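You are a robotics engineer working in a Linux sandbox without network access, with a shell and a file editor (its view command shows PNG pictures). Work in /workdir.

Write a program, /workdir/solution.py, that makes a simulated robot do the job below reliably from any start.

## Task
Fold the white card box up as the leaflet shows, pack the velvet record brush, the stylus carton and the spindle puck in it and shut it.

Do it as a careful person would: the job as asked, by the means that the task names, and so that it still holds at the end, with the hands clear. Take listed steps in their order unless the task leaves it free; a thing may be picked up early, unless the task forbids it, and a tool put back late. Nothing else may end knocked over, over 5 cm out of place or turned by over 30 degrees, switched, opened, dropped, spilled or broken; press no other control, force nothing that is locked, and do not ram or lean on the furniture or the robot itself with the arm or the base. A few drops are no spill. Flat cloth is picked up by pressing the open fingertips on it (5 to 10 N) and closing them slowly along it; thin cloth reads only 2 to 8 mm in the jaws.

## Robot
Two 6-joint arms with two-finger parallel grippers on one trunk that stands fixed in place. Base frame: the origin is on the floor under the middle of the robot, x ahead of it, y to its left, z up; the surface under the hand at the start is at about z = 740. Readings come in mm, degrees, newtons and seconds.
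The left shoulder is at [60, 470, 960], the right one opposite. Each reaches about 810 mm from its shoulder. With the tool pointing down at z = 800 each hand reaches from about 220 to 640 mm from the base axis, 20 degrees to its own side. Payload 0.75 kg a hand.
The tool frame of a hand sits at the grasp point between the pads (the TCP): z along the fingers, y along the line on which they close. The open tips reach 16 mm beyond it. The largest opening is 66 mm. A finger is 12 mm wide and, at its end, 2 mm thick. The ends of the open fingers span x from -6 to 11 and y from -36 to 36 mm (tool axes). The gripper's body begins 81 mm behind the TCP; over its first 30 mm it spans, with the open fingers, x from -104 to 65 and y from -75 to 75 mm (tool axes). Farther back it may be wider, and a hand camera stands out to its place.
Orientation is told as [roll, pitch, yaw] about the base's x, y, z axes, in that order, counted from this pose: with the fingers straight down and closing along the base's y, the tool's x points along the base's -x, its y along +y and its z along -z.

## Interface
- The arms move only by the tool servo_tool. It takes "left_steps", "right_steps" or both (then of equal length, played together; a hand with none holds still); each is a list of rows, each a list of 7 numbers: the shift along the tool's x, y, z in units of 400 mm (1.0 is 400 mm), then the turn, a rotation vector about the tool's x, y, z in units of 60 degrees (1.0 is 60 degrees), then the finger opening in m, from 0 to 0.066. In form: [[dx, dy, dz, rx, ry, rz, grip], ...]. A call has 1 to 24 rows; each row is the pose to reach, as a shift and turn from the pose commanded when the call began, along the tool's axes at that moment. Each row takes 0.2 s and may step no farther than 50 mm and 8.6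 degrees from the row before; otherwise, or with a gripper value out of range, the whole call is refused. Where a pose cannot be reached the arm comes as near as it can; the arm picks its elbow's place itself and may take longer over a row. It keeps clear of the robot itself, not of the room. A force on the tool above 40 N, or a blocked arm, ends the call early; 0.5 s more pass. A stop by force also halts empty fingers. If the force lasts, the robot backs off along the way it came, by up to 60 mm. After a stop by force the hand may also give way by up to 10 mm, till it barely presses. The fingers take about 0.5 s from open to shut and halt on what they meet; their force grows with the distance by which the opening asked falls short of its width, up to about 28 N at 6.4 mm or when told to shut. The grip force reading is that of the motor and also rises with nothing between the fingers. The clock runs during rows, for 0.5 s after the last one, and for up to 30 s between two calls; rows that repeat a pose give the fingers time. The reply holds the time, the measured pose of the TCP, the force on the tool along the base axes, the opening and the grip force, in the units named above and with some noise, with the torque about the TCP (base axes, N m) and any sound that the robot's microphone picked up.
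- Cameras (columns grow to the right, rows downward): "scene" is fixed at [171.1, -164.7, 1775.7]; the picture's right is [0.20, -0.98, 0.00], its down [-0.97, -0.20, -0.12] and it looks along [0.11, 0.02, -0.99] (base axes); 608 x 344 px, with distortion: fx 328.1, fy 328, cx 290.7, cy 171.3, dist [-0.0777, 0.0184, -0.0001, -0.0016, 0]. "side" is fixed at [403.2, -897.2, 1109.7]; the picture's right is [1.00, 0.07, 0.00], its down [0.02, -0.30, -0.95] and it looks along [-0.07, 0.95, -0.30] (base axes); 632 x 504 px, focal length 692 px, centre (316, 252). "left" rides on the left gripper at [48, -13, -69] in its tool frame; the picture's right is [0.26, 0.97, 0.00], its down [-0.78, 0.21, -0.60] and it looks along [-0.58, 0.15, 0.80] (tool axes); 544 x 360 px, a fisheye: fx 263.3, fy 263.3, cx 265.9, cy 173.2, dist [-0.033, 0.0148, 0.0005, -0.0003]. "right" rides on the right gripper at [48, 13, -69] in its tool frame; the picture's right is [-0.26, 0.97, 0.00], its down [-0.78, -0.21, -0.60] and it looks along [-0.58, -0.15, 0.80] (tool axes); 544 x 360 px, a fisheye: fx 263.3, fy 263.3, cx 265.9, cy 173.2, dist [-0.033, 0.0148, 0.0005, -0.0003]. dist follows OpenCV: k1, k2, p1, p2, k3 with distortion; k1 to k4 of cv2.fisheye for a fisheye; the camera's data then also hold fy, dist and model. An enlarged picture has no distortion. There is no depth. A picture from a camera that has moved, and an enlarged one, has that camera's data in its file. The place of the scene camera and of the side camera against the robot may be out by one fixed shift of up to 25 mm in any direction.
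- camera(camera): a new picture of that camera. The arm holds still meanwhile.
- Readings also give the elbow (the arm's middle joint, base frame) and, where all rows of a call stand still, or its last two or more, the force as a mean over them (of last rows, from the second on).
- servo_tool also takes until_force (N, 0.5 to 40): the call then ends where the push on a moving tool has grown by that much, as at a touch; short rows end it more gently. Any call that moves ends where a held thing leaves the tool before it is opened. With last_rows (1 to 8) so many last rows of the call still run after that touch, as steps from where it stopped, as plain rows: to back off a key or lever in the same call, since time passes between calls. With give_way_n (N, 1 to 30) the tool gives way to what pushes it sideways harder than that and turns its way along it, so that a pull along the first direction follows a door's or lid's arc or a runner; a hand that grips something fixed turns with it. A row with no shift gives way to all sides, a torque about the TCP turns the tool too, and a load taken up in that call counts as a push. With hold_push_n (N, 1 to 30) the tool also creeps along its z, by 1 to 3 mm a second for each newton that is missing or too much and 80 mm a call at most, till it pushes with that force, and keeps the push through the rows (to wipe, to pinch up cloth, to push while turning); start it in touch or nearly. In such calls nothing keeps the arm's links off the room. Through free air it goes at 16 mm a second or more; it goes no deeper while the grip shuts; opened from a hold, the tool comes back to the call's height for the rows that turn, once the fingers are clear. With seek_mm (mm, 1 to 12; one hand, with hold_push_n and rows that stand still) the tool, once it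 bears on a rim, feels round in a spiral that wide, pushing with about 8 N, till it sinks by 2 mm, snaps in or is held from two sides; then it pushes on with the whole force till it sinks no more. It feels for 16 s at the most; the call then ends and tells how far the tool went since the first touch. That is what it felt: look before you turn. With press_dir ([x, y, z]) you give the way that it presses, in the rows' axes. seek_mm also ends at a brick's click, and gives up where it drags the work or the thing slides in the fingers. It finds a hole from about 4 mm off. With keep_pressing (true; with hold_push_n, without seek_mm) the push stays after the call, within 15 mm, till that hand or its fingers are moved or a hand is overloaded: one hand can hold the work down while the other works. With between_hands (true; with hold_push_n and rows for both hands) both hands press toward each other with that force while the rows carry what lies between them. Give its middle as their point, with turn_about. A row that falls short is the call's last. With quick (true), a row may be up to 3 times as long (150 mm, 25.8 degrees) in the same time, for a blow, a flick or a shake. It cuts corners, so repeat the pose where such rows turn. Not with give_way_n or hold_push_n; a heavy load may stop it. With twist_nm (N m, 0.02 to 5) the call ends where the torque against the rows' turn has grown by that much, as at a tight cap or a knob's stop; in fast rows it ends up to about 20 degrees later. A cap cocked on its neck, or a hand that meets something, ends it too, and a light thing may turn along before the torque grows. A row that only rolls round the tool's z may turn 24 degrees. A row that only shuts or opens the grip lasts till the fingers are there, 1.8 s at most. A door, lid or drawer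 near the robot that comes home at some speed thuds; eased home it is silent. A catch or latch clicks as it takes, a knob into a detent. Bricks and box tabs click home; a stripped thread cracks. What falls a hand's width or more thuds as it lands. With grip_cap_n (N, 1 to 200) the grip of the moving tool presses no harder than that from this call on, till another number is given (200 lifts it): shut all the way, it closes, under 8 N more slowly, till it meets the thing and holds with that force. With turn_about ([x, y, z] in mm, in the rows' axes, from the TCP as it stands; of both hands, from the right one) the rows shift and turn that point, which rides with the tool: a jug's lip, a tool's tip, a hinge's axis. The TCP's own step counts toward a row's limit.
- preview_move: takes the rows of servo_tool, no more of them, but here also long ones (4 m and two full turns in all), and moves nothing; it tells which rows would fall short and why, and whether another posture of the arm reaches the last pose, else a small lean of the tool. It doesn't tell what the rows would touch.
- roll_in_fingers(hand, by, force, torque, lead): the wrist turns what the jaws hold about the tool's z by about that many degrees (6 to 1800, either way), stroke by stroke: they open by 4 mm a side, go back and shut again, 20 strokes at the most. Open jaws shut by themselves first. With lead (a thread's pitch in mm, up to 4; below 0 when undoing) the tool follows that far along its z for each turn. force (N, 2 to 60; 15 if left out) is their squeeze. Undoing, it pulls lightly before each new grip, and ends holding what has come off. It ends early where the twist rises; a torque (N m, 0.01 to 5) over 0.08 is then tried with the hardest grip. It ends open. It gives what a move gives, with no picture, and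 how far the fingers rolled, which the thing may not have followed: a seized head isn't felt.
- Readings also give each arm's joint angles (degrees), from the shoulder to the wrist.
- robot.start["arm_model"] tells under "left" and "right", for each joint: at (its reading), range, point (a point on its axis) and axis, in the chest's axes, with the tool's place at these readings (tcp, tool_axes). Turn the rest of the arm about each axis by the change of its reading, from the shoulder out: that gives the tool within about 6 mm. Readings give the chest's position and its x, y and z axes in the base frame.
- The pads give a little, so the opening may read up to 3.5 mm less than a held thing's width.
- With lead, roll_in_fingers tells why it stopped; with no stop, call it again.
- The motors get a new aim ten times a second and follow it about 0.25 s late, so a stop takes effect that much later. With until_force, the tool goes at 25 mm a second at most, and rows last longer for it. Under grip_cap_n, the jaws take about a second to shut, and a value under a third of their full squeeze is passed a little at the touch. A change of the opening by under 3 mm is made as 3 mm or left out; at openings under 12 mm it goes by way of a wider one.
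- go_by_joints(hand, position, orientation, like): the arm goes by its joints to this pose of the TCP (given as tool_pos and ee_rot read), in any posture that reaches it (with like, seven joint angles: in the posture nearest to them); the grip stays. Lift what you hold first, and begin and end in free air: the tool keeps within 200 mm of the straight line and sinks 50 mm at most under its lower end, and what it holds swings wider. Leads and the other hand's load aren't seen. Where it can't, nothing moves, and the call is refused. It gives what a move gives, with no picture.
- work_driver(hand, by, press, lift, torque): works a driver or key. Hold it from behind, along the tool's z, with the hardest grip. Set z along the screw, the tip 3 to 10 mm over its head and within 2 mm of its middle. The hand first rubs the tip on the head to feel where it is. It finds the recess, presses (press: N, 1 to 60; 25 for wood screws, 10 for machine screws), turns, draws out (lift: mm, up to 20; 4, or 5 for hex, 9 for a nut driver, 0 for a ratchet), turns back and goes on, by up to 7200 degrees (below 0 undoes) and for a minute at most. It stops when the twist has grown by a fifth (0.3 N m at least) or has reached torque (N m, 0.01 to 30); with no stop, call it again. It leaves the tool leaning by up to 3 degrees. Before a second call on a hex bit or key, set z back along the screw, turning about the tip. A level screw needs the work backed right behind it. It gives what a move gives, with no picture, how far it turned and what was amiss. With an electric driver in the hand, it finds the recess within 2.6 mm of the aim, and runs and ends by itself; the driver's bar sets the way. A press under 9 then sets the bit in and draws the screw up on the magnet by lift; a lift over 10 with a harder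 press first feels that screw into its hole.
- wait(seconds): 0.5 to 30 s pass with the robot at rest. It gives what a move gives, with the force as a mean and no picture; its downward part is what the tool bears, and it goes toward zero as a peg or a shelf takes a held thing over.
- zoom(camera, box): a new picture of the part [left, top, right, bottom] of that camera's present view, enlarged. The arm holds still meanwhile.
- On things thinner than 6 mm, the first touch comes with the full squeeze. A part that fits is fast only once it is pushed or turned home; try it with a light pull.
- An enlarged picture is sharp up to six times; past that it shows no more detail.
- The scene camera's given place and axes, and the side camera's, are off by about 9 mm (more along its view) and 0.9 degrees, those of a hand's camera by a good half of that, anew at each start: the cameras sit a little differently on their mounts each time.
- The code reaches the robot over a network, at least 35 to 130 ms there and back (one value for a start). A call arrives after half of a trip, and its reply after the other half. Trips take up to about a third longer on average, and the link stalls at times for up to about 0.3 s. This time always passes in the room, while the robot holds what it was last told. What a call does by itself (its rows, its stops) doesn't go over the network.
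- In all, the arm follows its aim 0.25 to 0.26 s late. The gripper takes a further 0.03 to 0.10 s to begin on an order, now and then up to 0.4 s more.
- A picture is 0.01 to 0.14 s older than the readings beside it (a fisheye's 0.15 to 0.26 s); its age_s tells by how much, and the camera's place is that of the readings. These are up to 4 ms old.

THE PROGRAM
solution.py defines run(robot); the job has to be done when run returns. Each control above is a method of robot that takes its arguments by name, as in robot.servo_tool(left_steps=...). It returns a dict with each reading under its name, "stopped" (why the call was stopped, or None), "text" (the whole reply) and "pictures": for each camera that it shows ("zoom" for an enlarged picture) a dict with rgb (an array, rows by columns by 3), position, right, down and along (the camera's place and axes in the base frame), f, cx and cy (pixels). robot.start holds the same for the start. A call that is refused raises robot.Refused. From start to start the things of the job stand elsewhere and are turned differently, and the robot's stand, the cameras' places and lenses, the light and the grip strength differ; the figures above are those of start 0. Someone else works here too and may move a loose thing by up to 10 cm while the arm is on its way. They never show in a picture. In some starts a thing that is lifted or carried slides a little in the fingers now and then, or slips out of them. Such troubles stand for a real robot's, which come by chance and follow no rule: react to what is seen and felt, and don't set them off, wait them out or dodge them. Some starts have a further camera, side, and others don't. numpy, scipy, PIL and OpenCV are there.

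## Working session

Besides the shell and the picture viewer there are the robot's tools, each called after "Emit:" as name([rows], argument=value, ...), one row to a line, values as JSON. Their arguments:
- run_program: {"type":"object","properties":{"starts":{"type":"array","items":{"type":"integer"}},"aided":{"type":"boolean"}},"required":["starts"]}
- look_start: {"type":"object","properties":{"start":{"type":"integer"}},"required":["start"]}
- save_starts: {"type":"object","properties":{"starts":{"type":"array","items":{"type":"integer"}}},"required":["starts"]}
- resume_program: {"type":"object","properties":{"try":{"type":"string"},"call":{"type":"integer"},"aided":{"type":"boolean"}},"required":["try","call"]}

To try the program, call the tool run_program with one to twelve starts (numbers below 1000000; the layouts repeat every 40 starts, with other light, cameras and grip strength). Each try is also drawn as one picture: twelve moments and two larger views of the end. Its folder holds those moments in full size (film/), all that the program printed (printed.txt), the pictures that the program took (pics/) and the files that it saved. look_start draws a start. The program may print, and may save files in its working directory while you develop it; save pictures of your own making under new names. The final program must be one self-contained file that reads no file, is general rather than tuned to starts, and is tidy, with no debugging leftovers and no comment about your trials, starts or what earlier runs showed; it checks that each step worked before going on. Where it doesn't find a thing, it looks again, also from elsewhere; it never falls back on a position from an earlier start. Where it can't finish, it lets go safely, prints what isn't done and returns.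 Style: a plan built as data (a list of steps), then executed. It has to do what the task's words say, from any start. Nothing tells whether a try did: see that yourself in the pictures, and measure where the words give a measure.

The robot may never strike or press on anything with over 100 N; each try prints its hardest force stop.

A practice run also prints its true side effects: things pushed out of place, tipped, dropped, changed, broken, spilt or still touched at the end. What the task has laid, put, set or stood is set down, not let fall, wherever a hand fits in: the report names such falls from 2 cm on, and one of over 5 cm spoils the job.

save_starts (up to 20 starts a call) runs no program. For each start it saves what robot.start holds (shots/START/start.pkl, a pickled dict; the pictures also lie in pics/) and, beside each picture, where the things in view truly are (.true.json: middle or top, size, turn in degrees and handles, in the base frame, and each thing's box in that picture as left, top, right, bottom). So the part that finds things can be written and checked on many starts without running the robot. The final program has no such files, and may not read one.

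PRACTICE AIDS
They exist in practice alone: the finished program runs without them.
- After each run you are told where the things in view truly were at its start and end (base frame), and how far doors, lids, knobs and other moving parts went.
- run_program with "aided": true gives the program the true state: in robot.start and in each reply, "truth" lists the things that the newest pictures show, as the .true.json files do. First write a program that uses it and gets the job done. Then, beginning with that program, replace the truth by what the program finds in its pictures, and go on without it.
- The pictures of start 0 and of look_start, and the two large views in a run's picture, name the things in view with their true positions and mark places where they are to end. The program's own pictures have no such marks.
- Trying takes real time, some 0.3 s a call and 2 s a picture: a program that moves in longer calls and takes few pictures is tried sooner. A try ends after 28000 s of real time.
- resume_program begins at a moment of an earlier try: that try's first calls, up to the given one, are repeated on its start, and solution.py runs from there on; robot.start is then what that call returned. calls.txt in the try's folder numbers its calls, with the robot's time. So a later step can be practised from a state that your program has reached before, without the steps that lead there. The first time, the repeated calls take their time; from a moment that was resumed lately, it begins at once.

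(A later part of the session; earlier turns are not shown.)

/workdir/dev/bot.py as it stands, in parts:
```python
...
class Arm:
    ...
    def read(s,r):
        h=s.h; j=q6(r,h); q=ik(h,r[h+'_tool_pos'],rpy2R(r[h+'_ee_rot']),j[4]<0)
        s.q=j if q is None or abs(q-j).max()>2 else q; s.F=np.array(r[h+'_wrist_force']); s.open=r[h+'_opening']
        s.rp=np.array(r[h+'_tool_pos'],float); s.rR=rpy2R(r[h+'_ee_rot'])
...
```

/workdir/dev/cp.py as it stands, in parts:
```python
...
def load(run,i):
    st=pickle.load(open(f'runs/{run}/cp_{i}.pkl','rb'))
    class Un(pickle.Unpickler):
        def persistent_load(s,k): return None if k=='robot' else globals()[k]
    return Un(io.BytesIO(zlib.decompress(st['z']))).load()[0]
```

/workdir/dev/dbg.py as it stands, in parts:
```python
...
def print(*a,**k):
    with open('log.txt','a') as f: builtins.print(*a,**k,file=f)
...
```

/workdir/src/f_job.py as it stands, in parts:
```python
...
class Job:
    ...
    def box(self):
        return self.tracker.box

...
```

```bash
cd /workdir; cat src/h_station.py src/e_room.py
```

```text
# ---------------------------------------------------------------- sliding the box to where the hands reach it

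SIDE_STATION, MAIN_STATION = (408, 70, 3), (400, 2, 2)
STATIONS = np.array(list(product(range(340, 441, 4), range(-34, 111, 4), range(-9, 22, 3))), float)
FLAT_AREA = [(140, -139), (88, -197), (45, -275)]       # half widths and front ends, of the blank and the hand before it
WALLED_AREA = [(90, -100)]


def placed(places, points):
    """Where points given round a box at the origin lie for each of many places of the box."""
    c, s, (x, y, z) = cosd(places[:, 2:]), sind(places[:, 2:]), np.atleast_2d(points).T
    return np.dstack([places[:, :1] + c * x - s * y, places[:, 1:2] + s * x + c * y, z + 0 * c])


def work_gap(job, places, points):
    """How far points keep out of the area that the work needs, for the worst of some places of the box."""
    local = np.array([on_table(*place).local(points) for place in places])
    area = WALLED_AREA if job.locked else FLAT_AREA
    return np.min([np.maximum(abs(local[..., 0]) - half, front - local[..., 1]) for half, front in area], axis=(0, 1))


def margins(job, steps, places):
    """How much room some steps have to spare with the box at each of the places."""
    box, room = job.box.moved((0, 0, 0)), job.room
    gaps = [room.leaflet_gap(placed(places, np.vstack([box.corners(), box.rims()[::3]]))).min(1) - 8,
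            room.edge_gap(placed(places, box.frame(PANELS["floor"].corners))).min(1)]
    for hand, aim in (pose for step in steps for pose in step.poses(box)):
        gaps.append(job.leeway(hand, placed(places, aim.hull), placed(places, aim.wrist)[:, 0]))
    return np.min(gaps, axis=0)


def best_station(job, step):
    """The place for the box at which the step has most room, if it can be with the next ones too, and that room."""
    spare = margins(job, [step], STATIONS)
    good = np.flatnonzero(spare >= min(spare.max() - 2, 7))
    ahead = margins(job, [later for later in PLAN[PLAN.index(step):] if later.station == step.station], STATIONS[good])
    off = np.linalg.norm((STATIONS[good] - step.station) * [1, 1, 2], axis=1)
    best = good[(np.minimum(spare[good], 12) + np.clip(ahead, -5, 10) - 0.1 * off).argmax()]
    return STATIONS[best], spare[best]


def in_the_way(job, item, places):
    packed = item.level and job.locked
    return not packed and work_gap(job, places, item.outline()).min() < 12


def park(job, item, places):
    """Set an item down within easy reach, clear of the box at all these places."""
    spots = np.array(list(product(range(270, 600, 15), range(-480, -120, 15), (0, 45, 90, 135))), float)
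    moves = np.linalg.norm(spots[:, :2] - item.place[:2], axis=1)
    reach = np.linalg.norm(spots[:, :2] - SHOULDER["right"][:2], axis=1)
    foot, berth = (placed(spots, item.outline((0, 0, 0), room)) for room in ((0, 0), (8, 24)))
    gaps = [work_gap(job, places, foot).min(1) - 25, job.room.edge_gap(foot).min(1) - 12,
            job.room.leaflet_gap(berth).min(1) - 30]
    for another in job.items:
        if another is not item and another.place is not None:
            edges = another.outline(room=(4, 12))[::2, :2]
            gaps.append(np.linalg.norm(berth[:, ::2, None, :2] - edges, axis=3).min((1, 2)) - 8)
            gaps.append(np.linalg.norm(spots[:, :2] - another.place[:2], axis=1) - 70)
    spare = np.min(gaps, axis=0)
    cost = moves + 1.5 * (np.maximum(350 - spots[:, 0], 0) + np.maximum(reach - 480, 0)) - 8 * np.minimum(spare, 15)
    ranked = (spots[i] for i in np.argsort(cost + 1000 * (spare < 0)) if spare[i] > -8 and moves[i] > 20)
    targets = list(islice((spot for spot in ranked if handy(job, item, spot, 10)), 40))
    if not targets:
        raise Trouble(f"there is no room to set the {item.name} aside")
    for _ in range(3):
        try:
            return move_item(job, item, targets)
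        except NoGrip:
            drag(job, item, targets[0])


def slide_contacts(job, hand, target):
    """Aims at which the shut fingers can press on flat card and stay on it while the box goes to the target."""
    box, obstacles, found = job.box, job.obstacles(), []
    ends = [Box(place).frame for place in (box.place, target)]
    for name, y, wide in (("lid", 235, 55), ("lid", 175, 55), ("back wall", 108, 55), ("floor", 45, 45), ("floor", 0, 45),
                          ("floor", -45, 45), ("front wall", -108, 60), ("inner wall", -168, 60)):
        if box.panel(name).axes[2, 2] < cosd(5) or box.panel(name).origin[2] > TABLE + 5:
            continue
        for x in (0, -wide, wide):
            points = [end(x, y, CARD) for end in ends]
            for lean in (0, 10, -10, 20, -20, 30):
                aims = [fingertip(point, leaning(hand, points[0], lean) @ DOWN) for point in points]
                if (all(job.possible(hand, aim, 3) and job.room.edge_gap(aim.point) > 12 for aim in aims)
                        and aims[0].gap(obstacles[obstacles[:, 2] > TABLE + 8]) > 6):
                    found.append((abs(lean) + abs(x) / 10, aims))
                    break
    return found


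def slide(job, target):
    """Press on the card with both hands and slide it to the target; with one alone it cannot be turned."""
    arms, start = job.arms, job.box.place
    contacts = {hand: slide_contacts(job, hand, target) for hand in HANDS}
    choices = []
    for (cost, left), (more, right) in product(*contacts.values()):
        spread = left[0].point[1] - right[0].point[1]
        if spread > 100 and min(min(a.gap(b.hull), b.gap(a.hull)) for a, b in zip(left, right)) > 25:
            choices.append((cost + more - 0.15 * min(spread, 300), {"left": left[0], "right": right[0]}))
    if not choices:
        target = np.r_[start[:2] + unit(target[:2] - start[:2]) * min(np.linalg.norm(target[:2] - start[:2]), 80), start[2]]
        choices = [(cost, {hand: aims[0]}) for hand in HANDS for cost, aims in slide_contacts(job, hand, target)]
    if not choices:
        raise Trouble("no hand can slide the box")
    aims = min(choices, key=lambda choice: choice[0])[1]
    for hand in HANDS:
        if hand in aims:
            job.hover(hand, aims[hand], 110)
        else:
            job.travel(hand, HOME[hand])
    job.look(*aims)
    if apart(start, job.box.place) > 15:
        raise Trouble("the box has been moved")
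    for hand, aim in aims.items():
        job.press(hand, aim, 14)
    frames = [on_table(*place) for place in np.linspace(job.box.place, target, int(apart(start, target) / 7) + 2)]
    paths = {}
    for hand in aims:
        held = arms[hand].aim
        points = np.array([frame(frames[0].local(held.point)) for frame in frames])
        paths[hand] = [replace(held, point=point, push=held.push + 6 * unit(way))
                       for point, way in zip(points, np.gradient(points, axis=0))]
    arms.move_both(paths, 20, rest=2)
    short = {hand: (path[-1].point - arms[hand].now(path[-1]).point) * [1, 1, 0] for hand, path in paths.items()}
    if max(map(np.linalg.norm, short.values())) > 2.5:
        arms.move_both({hand: [path[-1].moved(np.clip(short[hand], -15, 15))] for hand, path in paths.items()}, 4, rest=2)
    job.tracker.expect("place", target, (8, 8, 3))
    job.let_go(*aims)
    for hand in aims:
        job.hover(hand, arms[hand].aim, 130)
    job.look(*aims)


def bring(job, step):
    """Slide the box, if need be, to where the step can be done, and clear away what lies in the way."""
    for _ in range(6):
        here = job.box.place
        spare = margins(job, [step], here[None])[0] if apart(here, step.station) < 90 else -np.inf
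        target, best = (here, spare) if spare >= 0 else best_station(job, step)
        stays = spare >= min(0, best - 4)
        places = [here] if stays else np.linspace(here, target, 6)
        blocking = [item for item in job.items if item.place is not None and in_the_way(job, item, places)]
        if blocking:
            job.travel("left", HOME["left"])
            park(job, blocking[0], [*places, MAIN_STATION])
        elif stays:
            return
        else:
            slide(job, target)
    raise Trouble("the box does not get to where the hands reach it")


class MakeRoom(Step):
    """Set aside what lies where the blank is to be folded, or where the hand could not take it upright later."""

    title = "make room for folding"

    def places(self, job):
        stations = [best_station(job, next(step for step in PLAN if step.station == station))[0]
                    for station in (SIDE_STATION, MAIN_STATION)]
        return [*np.linspace(job.box.place, stations[0], 6), *stations]

    def awkward(self, job):
        places = self.places(job)
        return [item for item in job.items if in_the_way(job, item, places) or not handy(job, item, item.place, 3)]

    def done(self, job):
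        return all(item.place is not None for item in job.items) and not self.awkward(job)

    def do(self, job):
        overview = take_stock(job)
        for item in job.items:
            spot(job, item, overview)
        for item in sorted(self.awkward(job), key=lambda item: item.place[1]):
            park(job, item, self.places(job))

# ---------------------------------------------------------------- the table and the things on it

class Chart:
    """A view redrawn from above for one level: rows run along x, columns along y."""

    def __init__(self, view, low, high, level, cell):
        self.low, self.cell = np.array(low, float), cell
        x, y = np.mgrid[low[0]:high[0]:cell, low[1]:high[1]:cell]
        self.points = np.dstack([x, y, np.full_like(x, TABLE + level, float)])
        pixels = view.pixels(self.points)
        self.rgb = sample(view.rgb, pixels, 0.0)
        self.pale = sample(view.pale, pixels, 0.0)
        self.seen = sample(view.behind_arms, pixels, 1.0) == 0

    def disc(self, size):
        return disc(int(size / self.cell) | 1)

    def value(self, image, points, outside):
        return sample(image, ((points[..., :2] - self.low) / self.cell)[..., ::-1], outside)


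def gold_lettering(chart):
    _, green, blue = cv2.split(chart.rgb)
    ground = cv2.morphologyEx(chart.rgb, cv2.MORPH_OPEN, chart.disc(15))
    return (green > ground[..., 1] + 28) & (ground[..., 0] > 1.2 * ground[..., 2]) & (green > 1.08 * blue)


def green_card(chart):
    red, green, blue = cv2.split(chart.rgb)
    return (green > 1.1 * red + 4) & (green > 1.1 * blue + 4)


def red_plastic(chart):
    red, green, blue = cv2.split(chart.rgb)
    return (red - 2 * green + blue > 0.28 * red + 10) & (red > 1.25 * blue)


@dataclass(eq=False)
class Item:
    """A thing to be packed. It is known by a coloured mark of some length and width at some height."""
    name: str
    size: tuple
    mark: callable
    mark_size: tuple
    squeeze: float
    berth: tuple                    # its place (x, y, yaw) in the box
    place: np.ndarray = None        # its place on the table
    level: float = 0.0              # of what it stands on

    @property
    def round(self):
        return self.size[0] == self.size[1]

    @property
    def top(self):
        return np.r_[self.place[:2], TABLE + self.level + self.size[2]]

    def outline(self, place=None, room=(0, 0)):
        """Points round its foot, with some room added along and across it."""
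        half = np.array(self.size[:2]) / 2 + room
        ring = unit(np.c_[cosd(np.arange(0, 360, 15)), sind(np.arange(0, 360, 15))])
        ring = ring if self.round and max(room) <= 0 else ring / abs(ring).max(1, keepdims=True)
        return on_table(*(self.place if place is None else place))(np.c_[ring * half, np.zeros(len(ring))])

    def gap(self, another, place=None):
        """How far it lies, or would lie at some place, from another item."""
        points = on_table(*another.place).local(self.outline(place))[:, :2]
        return (abs(points) - np.array(another.size[:2]) / 2).max(1).min()

    def find(self, view, room, middle, reach, lift=0.0):
        """Its place (x, y, yaw) as the view shows it on the table within a reach of some middle, or None."""
        length, width, height = self.mark_size
        chart = Chart(view, np.subtract(middle[:2], reach), np.add(middle[:2], reach), height + lift, 1.0)
        chart.rgb = blurred(chart.rgb, 0.8)
        on_top = room.edge_gap(chart.points + 30 * X) > min(-15, room.edge_gap(np.asarray(middle)) - 60)
        mask = self.mark(chart) & on_top & (room.leaflet_gap(chart.points) > 0)
        mask = cv2.morphologyEx(mask.astype(np.uint8), cv2.MORPH_CLOSE, chart.disc(7))
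        best, least = None, 1.0
        for contour in cv2.findContours(mask, cv2.RETR_EXTERNAL, cv2.CHAIN_APPROX_NONE)[0]:
            spot, sides, angle = cv2.minAreaRect(contour[..., ::-1])
            misfit = np.hypot((max(sides) - length) / 17, (min(sides) - width) / 15)
            filled = cv2.contourArea(cv2.convexHull(contour)) / (sides[0] * sides[1] + 1)
            place = np.r_[chart.low + spot, 0 if self.round else wrap(angle + 90 * (sides[1] > sides[0]), 180)]
            whole = abs(contour - reach).max() < reach - 8 and view.past_fingers(self.outline(place, (-4, -4)) + Z * (height + lift))
            if misfit < least and filled > 0.6 and whole:
                best, least = place, misfit
        return best


def make_items():
    return [Item("velvet record brush", (90, 30, 20), gold_lettering, (62, 8, 20), 10, (0, 20, 0)),
            Item("stylus carton", (52, 38, 18), green_card, (54, 40, 9), 6, (-30, -36, 90)),
            Item("spindle puck", (38, 38, 17), red_plastic, (40, 39, 9), 10, (30, -36, 90))]


class Room:
    """The table's near and right edges, from a view of the table, and the leaflet on it, from a view of its front."""

    LEAFLET_LEAN = 0.5              # how far the leaflet falls back for each mm of height

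    @staticmethod
    def charted(view, box):
        """A chart of the table, and the part of it that neither the arms nor the blank cover."""
        chart = Chart(view, (150, -600), (900, 650), 0, 3.0)
        rays = unit(chart.points - view.frame.origin).reshape(-1, 3)
        blank = np.isfinite(box.strike(view.frame.origin, rays)[0]).reshape(chart.seen.shape)
        return chart, cv2.erode((chart.seen & ~blank).astype(np.uint8), chart.disc(22)) > 0

    def __init__(self, view, front, box):
        chart, free = self.charted(view, box)
        x, y = chart.points[:, 0, 0], chart.points[0, :, 1]
        tone = blurred(np.log(chart.rgb + 10), 1.0)

        def edge(axis, along, start, band):
            """The first long straight line across the table from a start on down an axis, or where the view ends."""
            change = np.ma.array(abs(np.gradient(tone, axis=axis)).max(2), mask=~(free & band))
            lines = (np.ma.median(change, axis=1 - axis).filled(1) > 0.022) | (change.count(1 - axis) < 15)
            return along[lines & (along < start)].max(initial=along[0])

        self.right = edge(1, y, min(box.place[1] - 250, -150), (abs(x - 480) < 180)[:, None])
        self.near = edge(0, x, min(box.place[0] - 40, 340), ((y > self.right + 20) & (y < 400))[None, :])
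        chart, free = self.charted(front, box)
        table = np.median(chart.pale[(abs(x - 470) < 130)[:, None] & (y > self.right) & (y < 0) & free])
        paper = (chart.pale > (table + 0.75) / 2) & free & (x > 440)[:, None] & (y > self.right + 30)
        paper = cv2.morphologyEx(paper.astype(np.uint8), cv2.MORPH_CLOSE, chart.disc(15))
        paper = cv2.morphologyEx(paper, cv2.MORPH_OPEN, chart.disc(45))
        for contour in cv2.findContours(paper, cv2.RETR_EXTERNAL, cv2.CHAIN_APPROX_SIMPLE)[0]:
            ahead = contour[:, 0, 1] < contour[:, 0, 1].min() + 170 / chart.cell
            cv2.fillConvexPoly(paper, cv2.convexHull(contour[ahead]), 1)
        paper = np.maximum.accumulate(paper, axis=0)
        outside, inside = (cv2.distanceTransform(mask, cv2.DIST_L2, 5) for mask in (1 - paper, paper))
        self.chart, self.gap = chart, np.minimum(outside - inside, 300) * chart.cell

    def leaflet_gap(self, points):
        """How far points lie from the leaflet."""
        return self.chart.value(self.gap, points - (points[..., 2:] - TABLE) * self.LEAFLET_LEAN * X, 300.0)

    def edge_gap(self, points):
        """How far points lie inside the table's edges."""
        return np.minimum(points[..., 0] - self.near, points[..., 1] - self.right)
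```

```bash
cd /workdir && cat src/g_items.py; cat dev/go.py; cat dev/cp.py; cat dev/t37.py
```

```text
# ---------------------------------------------------------------- carrying the things

SEARCH = np.array(list(product((270, 430, 590), range(-430, 100, 120))))       # places to look at for a lost item


def take_stock(job):
    """Find the box with the scene camera and, as long as it lies flat, chart the table. Returns the view."""
    view = job.overview()
    if job.match([view], (), [[], FAR_OFF], ROUGH) and max(job.box.angle.values()) < 4:
        job.chart_room(view)
    return view


def notice(job, item, view, middle, reach):
    """Take the place of an item from a view, if that shows it."""
    place = item.find(view, job.room, middle, reach)
    if place is None:
        return False
    item.level = CARD * (abs(job.box.frame.local(on_table(*place).origin)[:2]) < 80).all()
    if item.level:
        finer = item.find(view, job.room, place, 60, item.level)
        place = place if finer is None else finer
    if item.place is not None:
        place[2] = item.place[2] + wrap(place[2] - item.place[2], 180)
    item.place = place
    return True


def vantage(job, place):
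    """An aim from which the right hand's camera looks down on a place, or None."""
    aims = (gaze("right", np.r_[place[:2], TABLE], Rz(yaw) @ Ry(pitch) @ DOWN, 330)
            for pitch, yaw in product((15, 0, -15, -30), (45, 0, 90, -45, 135)))
    return next((aim for aim in aims if job.possible("right", aim, 10) and aim.point[0] > PLATE_FRONT + 50), None)


def glance(job, item, place, reach):
    """Look down on a place. Returns whether the item is seen within a reach of it."""
    aim = vantage(job, place)
    if aim is None:
        return False
    job.travel("right", aim)
    return notice(job, item, job.shoot("right"), place, reach)


def spot(job, item, overview=None):
    """Find an item anywhere, first where the scene camera seems to show it. Only a look straight at it counts."""
    middle = SEARCH.mean(0)
    hints = [hint for hint in (item.find(overview or take_stock(job), job.room, middle, 380), item.place) if hint is not None]
    last = hints[-1][:2] if hints else middle
    for place in hints + sorted([*SEARCH, job.box.place], key=lambda place: np.linalg.norm(place[:2] - last)):
        if glance(job, item, place, 230) and (np.linalg.norm(item.place[:2] - place[:2]) < 50 or glance(job, item, item.place, 90)):
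            return
    item.place = None
    raise Trouble(f"the {item.name} is not seen")


def sight(job, item, aim):
    """Find an item with the right hand drawn back from an aim at it. Returns whether it lies where it was expected."""
    before = item.place
    job.hover("right", aim.moved(aim.axes @ [10, 0, -80]), 75)
    view = job.shoot("right")
    if not (notice(job, item, view, before, 70) or notice(job, item, view, before, 170)):
        spot(job, item)
    return apart(before, item.place) < 12


@dataclass
class Grip:
    """How the right hand holds an item: turned against its length, rolled across the fingers, pitched along them."""
    item: Item
    turned: float
    roll: float
    pitch: float

    @property
    def width(self):
        return self.item.size[self.turned % 180 == 0] / cosd(self.roll)

    def aim(self, place, level, play=0.0, **rest):
        span = min(self.width + play, WIDE)
        point = np.array([*place[:2], TABLE + level + (3.5 if self.roll else 5) + span * abs(sind(self.roll)) / 2])
        return replace(fingertip(point, Rz(place[2] + self.turned) @ Rx(self.roll) @ Ry(self.pitch) @ DOWN, span), **rest)

    def fits(self, job, place, level, play, obstacles):
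        aim = self.aim(place, level, play)
        return job.possible("right", aim) and aim.gap(obstacles[obstacles[:, 2] > aim.point[2] - 1]) > 3

    def way(self, target, level, obstacles):
        """Aims that carry the item to above a target, no higher than what stands in the way asks for."""
        item = self.item
        places = np.linspace(item.place, target, int(apart(item.place, target) / 15) + 2)
        near = np.linalg.norm(places[:, None, :2] - obstacles[:, :2], axis=2) < np.hypot(*item.size[:2]) / 2 + 22
        heights = np.where(near, obstacles[:, 2] - TABLE, max(item.level, level)).max(1) + 10
        heights = np.maximum.accumulate([max(heights[i:] - 22 * np.arange(len(heights) - i)) for i in range(len(heights))])
        return [self.aim(place, height, grip=0) for place, height in zip(places, heights)]


def grips(item, upright):
    """The ways to hold an item, the best first; upright: only those with which the hand fits into the box."""
    turns = range(0, 360, 45 if item.round else 180 if upright or item.size[0] > 54 else 90)
    rolls = (0,) if upright or item.round else (0, 8, -8, 15, -15)
    ways = [Grip(item, *way) for way in product(turns, rolls, range(-40, 41, 8))]
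    return sorted(ways, key=lambda grip: 3 * abs(grip.roll) + abs(grip.pitch) + grip.width / 2)


def handy(job, item, place, spare):
    """Whether the item, lying at this place, can easily be taken for packing."""
    return any(abs(grip.pitch) <= 16 and job.possible("right", grip.aim(place, 0, 20), spare) for grip in grips(item, True))


def choose_grip(job, item, targets, level, upright):
    """The best grip that takes the item from its place to one of the targets, with that target."""
    obstacles, symmetry = job.obstacles(item), 45 if item.round else 180
    for grip in grips(item, upright):
        if not grip.fits(job, item.place, item.level, 20, obstacles):
            continue
        for x, y, yaw in targets:
            turning = sorted(wrap(yaw - item.place[2] + np.arange(0, 360, symmetry)), key=abs)
            for target in (np.array([x, y, item.place[2] + by]) for by in turning if abs(by) < 140):
                if grip.fits(job, target, level, 10, obstacles):
                    way = grip.way(target, level, obstacles)
                    if all(job.possible("right", aim, -4) for aim in way):
                        if abs(np.diff([job.arms["right"].solve(aim) for aim in way], axis=0)).max() < 30:
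                            return grip, target
    raise NoGrip(f"no grip takes the {item.name} to where it should go")


def pick_up(job, item, targets, level, upright):
    """Close the right hand on an item that is to go to one of the targets. Returns the grip and the target."""
    arms, arm = job.arms, job.arms["right"]
    if item.place is None:
        spot(job, item)
    for _ in range(4):
        grip, target = choose_grip(job, item, targets, level, upright)
        if sight(job, item, grip.aim(item.place, item.level)):
            break
    else:
        raise Trouble(f"the {item.name} does not stay where it was seen")
    aim = grip.aim(item.place, item.level, 20)
    job.travel("right", aim.moved(22 * Z))
    arms.settle("right")
    arms.move("right", aim, step=7)
    if arm.now(aim).point[2] > aim.point[2] + 5:
        raise Trouble(f"a finger has come down on the {item.name}")
    arms.move("right", grip.aim(item.place, item.level, grip=0), rest=8, grip_cap_n=item.squeeze)
    if not -6 < arm.opening - grip.width < 4:
        raise Trouble(f"the fingers have missed the {item.name}")
    return grip, target


def set_down(job, grip, target, level):
    """Lower the held item on to its target, let it go and see where it has come to lie."""
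    item, arms = grip.item, job.arms
    arms.move("right", grip.aim(target, level + 8, grip=0), step=15, carrying=True)
    arms.move("right", grip.aim(target, level - 1, grip=0), step=4)
    free = grip.aim(target, level, 10)
    arms.move("right", free, rest=2, grip_cap_n=200)
    item.place, item.level = target, level
    arms.move("right", arms["right"].lifted(free, TABLE + 80), step=15)
    sight(job, item, grip.aim(target, level))


def move_item(job, item, targets, level=0.0):
    """Carry an item to the first of the targets that will do; those at a level above the table are in the box."""
    box = job.box
    grip, target = pick_up(job, item, targets, level, upright=level > 0)
    way = grip.way(target, level, job.obstacles(item))
    if level:
        job.watch("left")
    job.arms.move("right", *way, step=16, carrying=True)
    if level and not (job.match([job.shoot("left")], (), [NEAR_BY, FAR_OFF]) and apart(box.place, job.box.place) < 7):
        job.arms.move("right", *way[::-1], step=16, carrying=True)
        set_down(job, grip, item.place, item.level)
        raise Trouble("the box has been moved")
    set_down(job, grip, target, level)


def drag(job, item, goal):
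    """Press on top of an item and draw it some way toward a goal, past what else lies there."""
    obstacles, way = job.obstacles(item), np.r_[goal[:2] - item.place[:2], 0]

    def clearance(shift):
        foot = item.outline(item.place + shift)
        return min(np.linalg.norm(foot[:, None, :2] - obstacles[:, :2], axis=2).min(), job.room.edge_gap(foot).min(), 15)

    shifts = [Rz(by) @ unit(way) * min(np.linalg.norm(way), 60) for by in (0, 25, -25, 50, -50, 75, -75)]
    shifts.sort(key=lambda shift: -clearance(shift) - clearance(shift / 2) / 2 - 8 * unit(shift) @ unit(way))
    for shift, lean, side, heading in product(shifts, range(0, 61, 6), (0, 90, -90, 45, -45), range(0, 360, 15)):
        aim = fingertip(item.top, Rz(heading) @ Ry(-lean) @ Rz(side) @ DOWN)
        if all(job.possible("right", end, 3) and end.gap(obstacles) > 3 for end in (aim, aim.moved(shift))):
            break
    else:
        raise Trouble(f"the {item.name} is out of reach")
    if sight(job, item, aim):
        job.press("right", replace(aim, point=item.top), item.squeeze, flat=False)
        held = job.arms["right"].aim
        job.arms.move("right", held.moved(shift, push=held.push + 0.4 * item.squeeze * unit(shift)), step=6, rest=2)
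        job.let_go("right")
        item.place = item.place + shift
        sight(job, item, aim.moved(shift))
import traceback
def run(robot):
    job=start(robot); first=G.get('first',0)
    try:
        if STATE is None: job.recover()
        elif STALE:
            job.arms.take(robot.start); job.robot.n=STALE
            for m in job.arms.arm.values(): m.aim=m.now(); m.halted(); m.rebase()
            job.recover(); job.look_again(PLAN[job.next].ranges)
        for i,step in enumerate(PLAN):
            if i<getattr(job,'next',0): continue
            if i>LAST: break
            print(f'#### {i} {step.title} call {job.robot.n} t={G["t"]}')
            ok=carry_out(job,step)
            if not ok: print('#### FAILED',i); break
            job.next=i+1; checkpoint(job,str(i))
        else:
            job.recover(); job.go_home(); job.arms.wait(5); job.shoot('scene'); print('#### ALL DONE',news(),TRUTH)
    except Exception: print(traceback.format_exc()[-1500:])
    finally: dump()
# load a checkpoint offline: job=load('089_start49',15)
exec(open('dev/off.py').read())
import io,zlib
def load(run,i):
    st=pickle.load(open(f'runs/{run}/cp_{i}.pkl','rb'))
    class Un(pickle.Unpickler):
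        def persistent_load(s,k): return None if k=='robot' else globals()[k]
    return Un(io.BytesIO(zlib.decompress(st['z']))).load()[0]
# draw room estimates of all dev runs with checkpoint 3 against the true leaflet
exec(open('dev/cp.py').read())
import re,os
I=[]; K=int((sys.argv+[3])[2])
runs=[r for r in sorted(glob.glob('runs/*_start*')) if os.path.exists(r+f'/cp_{K}.pkl') and int(r[5:8])>=int(sys.argv[1])]
for r in runs:
    try: job=load(r[5:],K)
    except Exception as e: print(r,e); continue
    room=job.room; L=open(r+'/log.txt').read(); m=re.search(r'leaflet=\(([-\d,]+)\)',L)
    im=np.full(room.gap.shape+(3,),255,np.uint8); im[room.gap<0]=(160,160,255); im[int((room.near-150)/3)]=(0,200,0); im[:,int((room.right+600)/3)]=(0,200,0)
    o=f'{r} near {room.near} right {room.right}'
    if m:
        x,y,z,yaw,_=map(int,m[1].split(',')); F=on_table(x,y,yaw); P=F(np.array([[-210,-90,0],[210,-90,0],[210,90,0],[-210,90,0]]))
        cv2.polylines(im,[((P[:,:2]-room.chart.low)/3)[:,::-1].astype(np.int32)],True,(255,0,0)); o+=f' leaf {x,y,yaw} gaps {room.leaflet_gap(np.linspace(P[0],P[1],5))}'
    im=np.ascontiguousarray(cv2.resize(im[::-1,::-1],None,fx=.6,fy=.6,interpolation=cv2.INTER_AREA)); cv2.putText(im,r[5:],(3,140),0,.45,(0,0,0)); im[:,0]=0; im[0]=0; I.append(im); print(o)
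grid(I,min(6,len(I)))
```

```bash
cd /workdir && ls runs/115_start549 && cat dev/off.py | head -30 && cat > dev/t60.py <<'EOF'
exec(open('dev/cp.py').read())
job=load('115_start549',4)
print(job.box.place,[i.place for i in job.items],job.room.near,job.room.right)
print(type(job.box), job.box.angle)
EOF
python3 dev/t60.py; sed -n 1,339p src/f_job.py
```

```text
calls.txt
cp_0.pkl
cp_1.pkl
cp_10.pkl
cp_11.pkl
cp_12.pkl
cp_13.pkl
cp_14.pkl
cp_15.pkl
cp_16.pkl
cp_17.pkl
cp_18.pkl
cp_19.pkl
cp_2.pkl
cp_3.pkl
cp_4.pkl
cp_5.pkl
cp_6.pkl
cp_7.pkl
cp_8.pkl
cp_9.pkl
film
film.png
log.txt
pics
printed.txt
rec.pkl
solution.py
# offline helpers
import glob,pickle,json,time,sys
for f in sorted(glob.glob('src/*.py')): exec(open(f).read())
np.set_printoptions(precision=2,suppress=True,linewidth=200)
def overlay(T,view,box=None,scale=2,win=3):
    box=box or T.box; r=Rims(view,box); o=cv2.resize(np.clip(view.rgb,0,255).astype(np.uint8)[:,:,::-1],None,fx=scale,fy=scale)
    off,found=view.nearest_edges(r.pixels,r.normals,win)
    for p,d,f in zip(r.pixels,off,found): cv2.circle(o,tuple(map(int,(p+.5)*scale)),1,(0,200,0) if f and abs(d)<1.3 else (0,0,255),-1)
    return o
def grid(I,cols,out='pics/a.png'):
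    H=max(i.shape[0] for i in I); W=max(i.shape[1] for i in I); I=[cv2.copyMakeBorder(i,0,H-i.shape[0],0,W-i.shape[1],0) for i in I]
    while len(I)%cols: I.append(I[0]*0)
    cv2.imwrite(out,np.vstack([np.hstack(I[k:k+cols]) for k in range(0,len(I),cols)]))
def qof(r,h): return Arm(h,r).q
def loadpic(f):
    d=json.load(open(f+'.json')); d=d.get('camera',d) if isinstance(d.get('camera'),dict) else d
    d['rgb']=cv2.imread(f+'.png')[:,:,::-1].copy(); return d
def q_from_cam(h,pic):
    s=1 if h=='left' else -1
    M=Rotation.from_matrix(np.array([[s*.256,-.7756,-.577],[.9667,s*.2054,s*.153],[0,-.5968,.8024]])).as_matrix()
    R=np.array([pic[k] for k in('right','down','along')]).T@M.T; R=Rotation.from_matrix(R).as_matrix()
    return inverse(h,np.array(pic['position'])-R@[47.8,-s*12.8,-69.2],R)
[344.33  80.2   15.38] [array([ 571.43, -174.44,   24.44]), array([ 494.5, -333.5,    0. ]), array([ 314. , -273.5,    0. ])] 201.0 -396.0
<class '__main__.Box'> {'floor': 0.0, 'right side': np.float64(92.26571280277008), 'left side': np.float64(-0.104933374231027), 'right back ear': np.float64(-22.3552740856241), 'left back ear': np.float64(-0.016083795816537655), 'right front ear': np.float64(-32.13038739088857), 'left front ear': np.float64(-0.04326679480896552), 'front wall': np.float64(-0.0252523305928771), 'wall top': np.float64(0.017379078904630828), 'inner wall': np.float64(0.01617211746246627), 'right tab': 0.0, 'left tab': 0.0, 'back wall': np.float64(0.029519474719325266), 'lid': np.float64(0.04754879620386438), 'right wing': np.float64(0.037627446016619895), 'left wing': np.float64(-0.008890575541056803), 'flap': np.float64(-0.044673957553722166)}


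# ---------------------------------------------------------------- looking and moving about

HOME = {"left": Aim(np.array([330.0, 430, 990]), DOWN, WIDE), "right": Aim(np.array([330.0, -430, 990]), DOWN, WIDE)}
MIDWAY = {hand: replace(HOME[hand], point=HOME[hand].point * [0.9, 0.15, 1]) for hand in HANDS}
CAMERA = {"left": Frame(np.array([48.0, -13, -69]), unit([-0.52, 0.13, 0.85])),
          "right": Frame(np.array([48.0, 13, -69]), unit([-0.52, -0.13, 0.85]))}
# searches for the box, as passes of (reach, swing, step)
IN_PLACE, NEAR_BY, FAR_OFF = [(0, 0, 1)], [(18, 6, 3)], [(120, 24, 8), (12, 5, 3)]
ANYWHERE, ANY_WAY_ROUND = [(260, 56, 10), (16, 6, 4)], [(260, 180, 12), (16, 6, 4)]
UNSURE = [[], [(120, 18, 8)]]
# windows, in pixels, within which a camera that is not yet calibrated may show an edge
ROUGH, ROUGHER = (12, 7, 4, 3, 3), (36, 24, 15, 9, 5, 3, 3)


def other(hand):
    return HANDS[hand == "left"]


def fingertip(point, axes, span=0.0):
    """The fingers with their lowest corner at a point."""
    return Aim(point, axes, span, corner=float(np.clip(-axes[2, 0] * 30, -1, 1)))


def leaning(hand, point, lean):
    """A turn that leans a tool at this point back toward its shoulder."""
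    return turn(np.cross(unit((point - SHOULDER[hand]) * [1, 1, 0]), Z) * lean)


def gaze(hand, target, axes, distance):
    """The aim from which the hand's camera has the target between its open fingers."""
    return Aim(target - axes @ (CAMERA[hand].origin + CAMERA[hand].axes * distance - TIP), axes, WIDE)


def lookout(hand, box):
    """Where a hand that has nothing else to do watches the box from."""
    frame = on_table(*np.clip(box.place, (330, -30, 0), (410, 110, 0)))
    if hand == "right":
        return Aim(frame(0, -270, 150), Rz(90) @ DOWN, WIDE)
    return Aim(frame(0, 310, 245), Rz(-90) @ DOWN, WIDE)


def apart(place, another):
    """By how much two places differ, at about a hand's breadth from their middle."""
    return np.linalg.norm((np.asarray(place) - another) * [1, 1, 1.5])


class Job:
    """The robot with all that it has found out."""

    def __init__(self, robot):
        self.robot = robot
        self.arms = Arms(robot)
        self.tracker = Tracker()
        self.items = make_items()
        self.room = None
        self.calibrated = set()
        self.locked = set()             # creases that the front wall holds fast
        self.bends = Counter()          # how often each crease has been bent as far as the fingers take it

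    @property
    def box(self):
        return self.tracker.box

    @property
    def ready(self):
        return self.calibrated == set(HANDS)

    def enough(self, crease, angle):
        """The angle at which a crease counts as folded: a little less once further bending has not helped."""
        return angle - 2 * np.clip(self.bends[crease] - 1, 0, 2)

    def trust(self, tracker):
        self.tracker = tracker
        for hand in HANDS:
            self.arms[hand].offsets = tracker.offsets(hand)

    def shoot(self, camera):
        picture = self.robot.camera(camera=camera)["pictures"][camera]
        view = View(camera, picture, self.arms[camera].q if camera in HANDS else None)
        self.tracker.aim_view(view)
        if camera not in HANDS:
            view.behind_arms = view.silhouette([body for hand in HANDS for body in self.arms[hand].bodies()], 6)
        return view

    def overview(self):
        """The table as the scene camera shows it; each arm swings aside for a picture of what it hides."""
        self.go_home()
        view = self.shoot("scene")
        for hand in HANDS:
            self.travel(hand, MIDWAY[hand])
            view = view.filled_from(self.shoot("scene"))
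            self.travel(hand, HOME[hand])
        return view

    def chart_room(self, overview):
        """Where the scene camera stands off to one side, the left hand looks at the leaflet instead."""
        front = overview
        if abs(overview.frame.origin[1]) > 400:
            self.travel("left", MIDWAY["left"])
            self.match([self.shoot("left")], (), UNSURE, ROUGH if self.ready else ROUGHER)
            self.travel("left", replace(MIDWAY["left"], axes=Ry(-38) @ DOWN))
            front = self.shoot("left")
            self.go_home()
        self.room = Room(overview, front, self.box)

    def match(self, views, ranges, searches, windows=(7, 4, 3, 3)):
        """Fit the box to the views, after ever wider searches for its place. Returns whether it fits.

        Each of the ranges names creases that have moved, with the least and the most that their angles may be.
        Rims do not show against a pale background, so a poorer fit will do where the box has stayed in place.
        """
        moved = carried_by(*(name for group in ranges for name in group))
        best, most = None, 45
        for search in searches:
            trial = deepcopy(self.tracker)
            for name in CREASES:
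                trial.loosen(name, 1.5 * (abs(self.box.angle[name]) > 4 and name not in self.locked))
            for reach, swing, step in search:
                trial.hunt(views, reach, swing, step, [name for name in PANELS if name not in moved])
            for group in ranges:
                trial.scan(views, group)
            panel, fits, bold = trial.fit(views, windows)
            if fits.sum() < most or any((fits[bold & (panel == name)] - 0.45).sum() <= -4 for name in moved):
                continue
            share = fits[bold].sum() / max(bold.sum(), 25)
            if share > 0.7:
                best = trial
                break
            if share > 0.55 and self.ready and apart(trial.box.place, self.box.place) < 7:
                best, most = trial, fits.sum()
        if best:
            self.trust(best)
        return best is not None

    def look(self, *hands, ranges=(), held=False):
        """Find the box, and the angles of some creases within their ranges, with the hands' cameras."""
        views = [self.shoot(hand) for hand in hands]
        if not self.match(views, ranges, [IN_PLACE] * held + [NEAR_BY, FAR_OFF]):
            raise Trouble("the box is not seen where it should be")
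        return views

    def watch(self, *hands):
        for hand in hands:
            self.travel(hand, lookout(hand, self.box))

    def look_again(self, ranges=()):
        """Find the box from the lookouts, if need be after a search of the whole table."""
        self.watch(*HANDS)
        with suppress(Trouble):
            return self.look(*HANDS, ranges=ranges)
        self.match([self.overview()], ranges, [FAR_OFF, ANYWHERE, ANY_WAY_ROUND])
        self.watch(*HANDS)
        return self.look(*HANDS, ranges=ranges)

    def obstacles(self, but=None):
        """Points on the box and on the things that lie about."""
        tops = [item.outline() + Z * (item.level + item.size[2])
                for item in self.items if item is not but and item.place is not None]
        return np.vstack([self.box.rims(), *tops])

    def leeway(self, hand, hull, wrist):
        """How far a hand stays within its reach, off the robot and off the leaflet; also for many poses at once."""
        below = np.maximum(PLATE_BOTTOM - hull[..., 2], 0)
        plate = np.maximum(hull[..., 0] + below / 2 - PLATE_FRONT, hull[..., 2] - PLATE_TOP) - 25
        pillar = np.linalg.norm((hull - SHOULDER[hand])[..., :2], axis=-1) - 150
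        return np.minimum(reach_to_spare(hand, wrist), np.min([plate, pillar, self.room.leaflet_gap(hull) - 8], axis=0).min(-1))

    def possible(self, hand, aim, spare=0.0):
        if self.leeway(hand, aim.hull, aim.wrist) < spare or aim.hull[2:, 2].min() < TABLE + 20:
            return False
        q = self.arms[hand].solve(aim)
        return q is not None and q[4] > 12

    def travel(self, hand, aim):
        """Go up, across and down to an aim in free air, no higher than what stands in the way asks for."""
        arm = self.arms[hand]
        if arm.adrift and arm.tool(TIP)[2] > TABLE + 75:
            self.arms.anchor(hand)
        start = arm.aim.seen_as(aim)
        if np.linalg.norm(start.point - aim.point) + np.linalg.norm(turn_of(start.axes.T @ aim.axes)) < 1:
            return
        obstacles = self.obstacles() if self.room else np.zeros((0, 3))

        def clear(q):
            tool = forward(hand, q + arm.offsets)
            pose = Aim(tool(TIP), tool.axes, aim.span)
            return (pose.hull[:, 2].min() > TABLE + 30 and pose.gap(obstacles) > 10
                    and (not self.room or self.leeway(hand, pose.hull, pose.wrist) > -8))

        for height in TABLE + np.array([40, 80, 120, 160, 210, 260]):
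            up, over = arm.lifted(arm.aim, height), arm.lifted(aim, height)
            across = arm.sweep(up, over)
            if all(clear(q) for q, _ in across):
                down = arm.line([aim], 25, 6, over) if np.linalg.norm(over.point - aim.point) > 1 else []
                return self.arms.fly(hand, arm.line([up], 25, 6) + across + down)
        raise Trouble(f"the {hand} hand finds no way to {aim.point.round()}")

    def go_home(self):
        for hand in HANDS:
            self.travel(hand, HOME[hand])

    def hover(self, hand, aim, height=95.0):
        """Go high over an aim, and open the fingers so that the camera sees past them."""
        self.travel(hand, self.arms[hand].lifted(Aim(aim.tool(TIP), aim.axes, WIDE), TABLE + height))

    def approach(self, hand, aim, *watchers, height=95.0):
        """Go over an aim, and make sure that the box has stayed where it was."""
        before, start = self.box.place, self.arms[hand].tool.origin
        self.hover(hand, aim, height)
        if np.linalg.norm(self.arms[hand].tool.origin - start) > 45:
            self.look(hand, *watchers)
        if apart(before, self.box.place) > 15:
            raise Trouble("the box has been moved")

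    def press(self, hand, aim, force, flat=True):
        """Come straight down on the aim and press there; flat: on card that lies on the table."""
        arms, arm = self.arms, self.arms[hand]
        self.travel(hand, aim.moved(6 * Z))
        arms.settle(hand)
        arms.move(hand, aim, aim.moved(0, push=-force * Z), step=3)
        if abs(arm.now(aim).point[2] - aim.point[2]) > 5:
            raise Trouble(f"the {hand} hand has not come down on what it should press")
        if flat:
            self.tracker.touch(hand, arm.q, aim.offset, aim.point[2])
            self.trust(self.tracker)
        arm.adopt()

    def let_go(self, *hands, shifts=(25 * Z,)):
        """Ease the push of the hands and take them away."""
        eased = {hand: self.arms[hand].aim.moved(0, push=np.zeros(3)) for hand in hands}
        self.arms.move_both({hand: [aim, *map(aim.moved, shifts)] for hand, aim in eased.items()}, 15)
        for hand in hands:
            self.arms[hand].bias[:] = 0

    def withdraw(self, hand):
        """Whatever a hand was at: open fingers let go and rise, shut ones are drawn back first."""
        arm = self.arms[hand]
        arm.bias[:] = 0
        now = arm.now()
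        if now.point[2] < TABLE + 140:
            if now.span < 3:
                aims = [now, arm.lifted(now.moved(-30 * now.axes[:, 2]), 0)]
            else:
                lower = now.seen_as(replace(now, finger=-np.clip(10 * now.axes[2, 1], -1, 1)))
                aims = [replace(lower, span=min(now.span + 12, WIDE))] * 3
            with suppress(Trouble):
                self.arms.move(hand, *aims, arm.lifted(aims[-1], TABLE + 100), step=12, grip_cap_n=200)

    def recover(self):
        for hand in sorted(HANDS, key=lambda hand: -self.arms[hand].aim.push[2]):
            self.withdraw(hand)


# ---------------------------------------------------------------- steps, and the first of them

class Step:
    """A step of the plan. It is tried until done() holds, with the box where the hands can take up its poses()."""

    title = ""
    station = None      # where the box lies best for it
    ranges = ()         # the creases that it moves, with the angles at which a try that breaks off may leave them

    def poses(self, box):
        """The poses, as (hand, aim), that the step takes up round a box."""
        return []

    def done(self, job):
        raise NotImplementedError

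    def do(self, job):
        raise NotImplementedError


class Survey(Step):
    title = "find the blank, the table's edges and the leaflet"

    def done(self, job):
        return job.room is not None

    def hand_finds(self, job, hand):
        job.travel(hand, gaze(hand, job.box.frame.origin, Rz(90 if hand == "right" else -90) @ DOWN, 400))
        view = job.shoot(hand)
        job.go_home()
        return job.match([view], (), [ANYWHERE, ANY_WAY_ROUND], ROUGHER)

    def do(self, job):
        view = job.overview()
        job.tracker.expect("place", (380, 110, 0), (300, 300, 90))
        if not (job.match([view], (), [ANYWHERE, ANY_WAY_ROUND], ROUGH) or any(self.hand_finds(job, hand) for hand in HANDS)):
            raise Trouble("the blank is not seen")
        job.tracker.expect("scene", 0, [16] * 3 + [0.8] * 3)
        job.tracker.loosen("place", (22, 22, 1.5))
        job.tracker.aim_view(view)
        job.chart_room(view)


@dataclass
class Calibrate(Step):
    """Learn the errors of an arm's joints and of its camera from varied views of the flat blank."""
    hand: str

    @property
    def title(self):
        return f"calibrate the {self.hand} hand"

    def done(self, job):
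        return self.hand in job.calibrated

    def options(self, job):
        hand, side, leans = self.hand, 1 if self.hand == "left" else -1, (-30, 0, 30)
        for y, yaw, rx, ry, far in product(30 + side * np.array([0, 130, 260]), range(-135, 136, 45), leans, leans, (250, 330, 430)):
            aim = gaze(hand, job.box.frame(0, y, 0), turn([rx, ry, 0]) @ Rz(yaw) @ DOWN, far)
            steep = (aim.axes @ CAMERA[hand].axes)[2] < -0.6
            free = (aim.hull.min(0) > [PLATE_FRONT + 40, -np.inf, TABLE + 85]).all() and aim.point[1] * side > -150
            if steep and free and job.possible(hand, aim, 20):
                yield job.arms[hand].solve(aim) * [2, 2, 2, 1, 1, 0.4], far, aim

    def do(self, job):
        hand, options, tried, good = self.hand, list(self.options(job)), [], 0

        def worth(option):
            posture, far, aim = option
            if not tried:
                return -abs(far - 330) - 400 * (1 + aim.axes[2, 2]) - 0.3 * np.linalg.norm(aim.point - HOME[hand].point)
            return min(np.linalg.norm(posture - old) for old in tried) - 0.2 * far

        job.go_home()
        while good < 6 and len(tried) < min(10, len(options)):
            posture, _, aim = max(options, key=worth)
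            tried.append(posture)
            with suppress(Trouble):
                job.travel(hand, aim)
                good += job.match([job.shoot(hand)], (), UNSURE, ROUGHER if good < 3 else ROUGH)
        job.go_home()
        if good < 3:
            raise Trouble(f"the {hand} hand's camera does not make out the blank")
        job.calibrated.add(hand)
```

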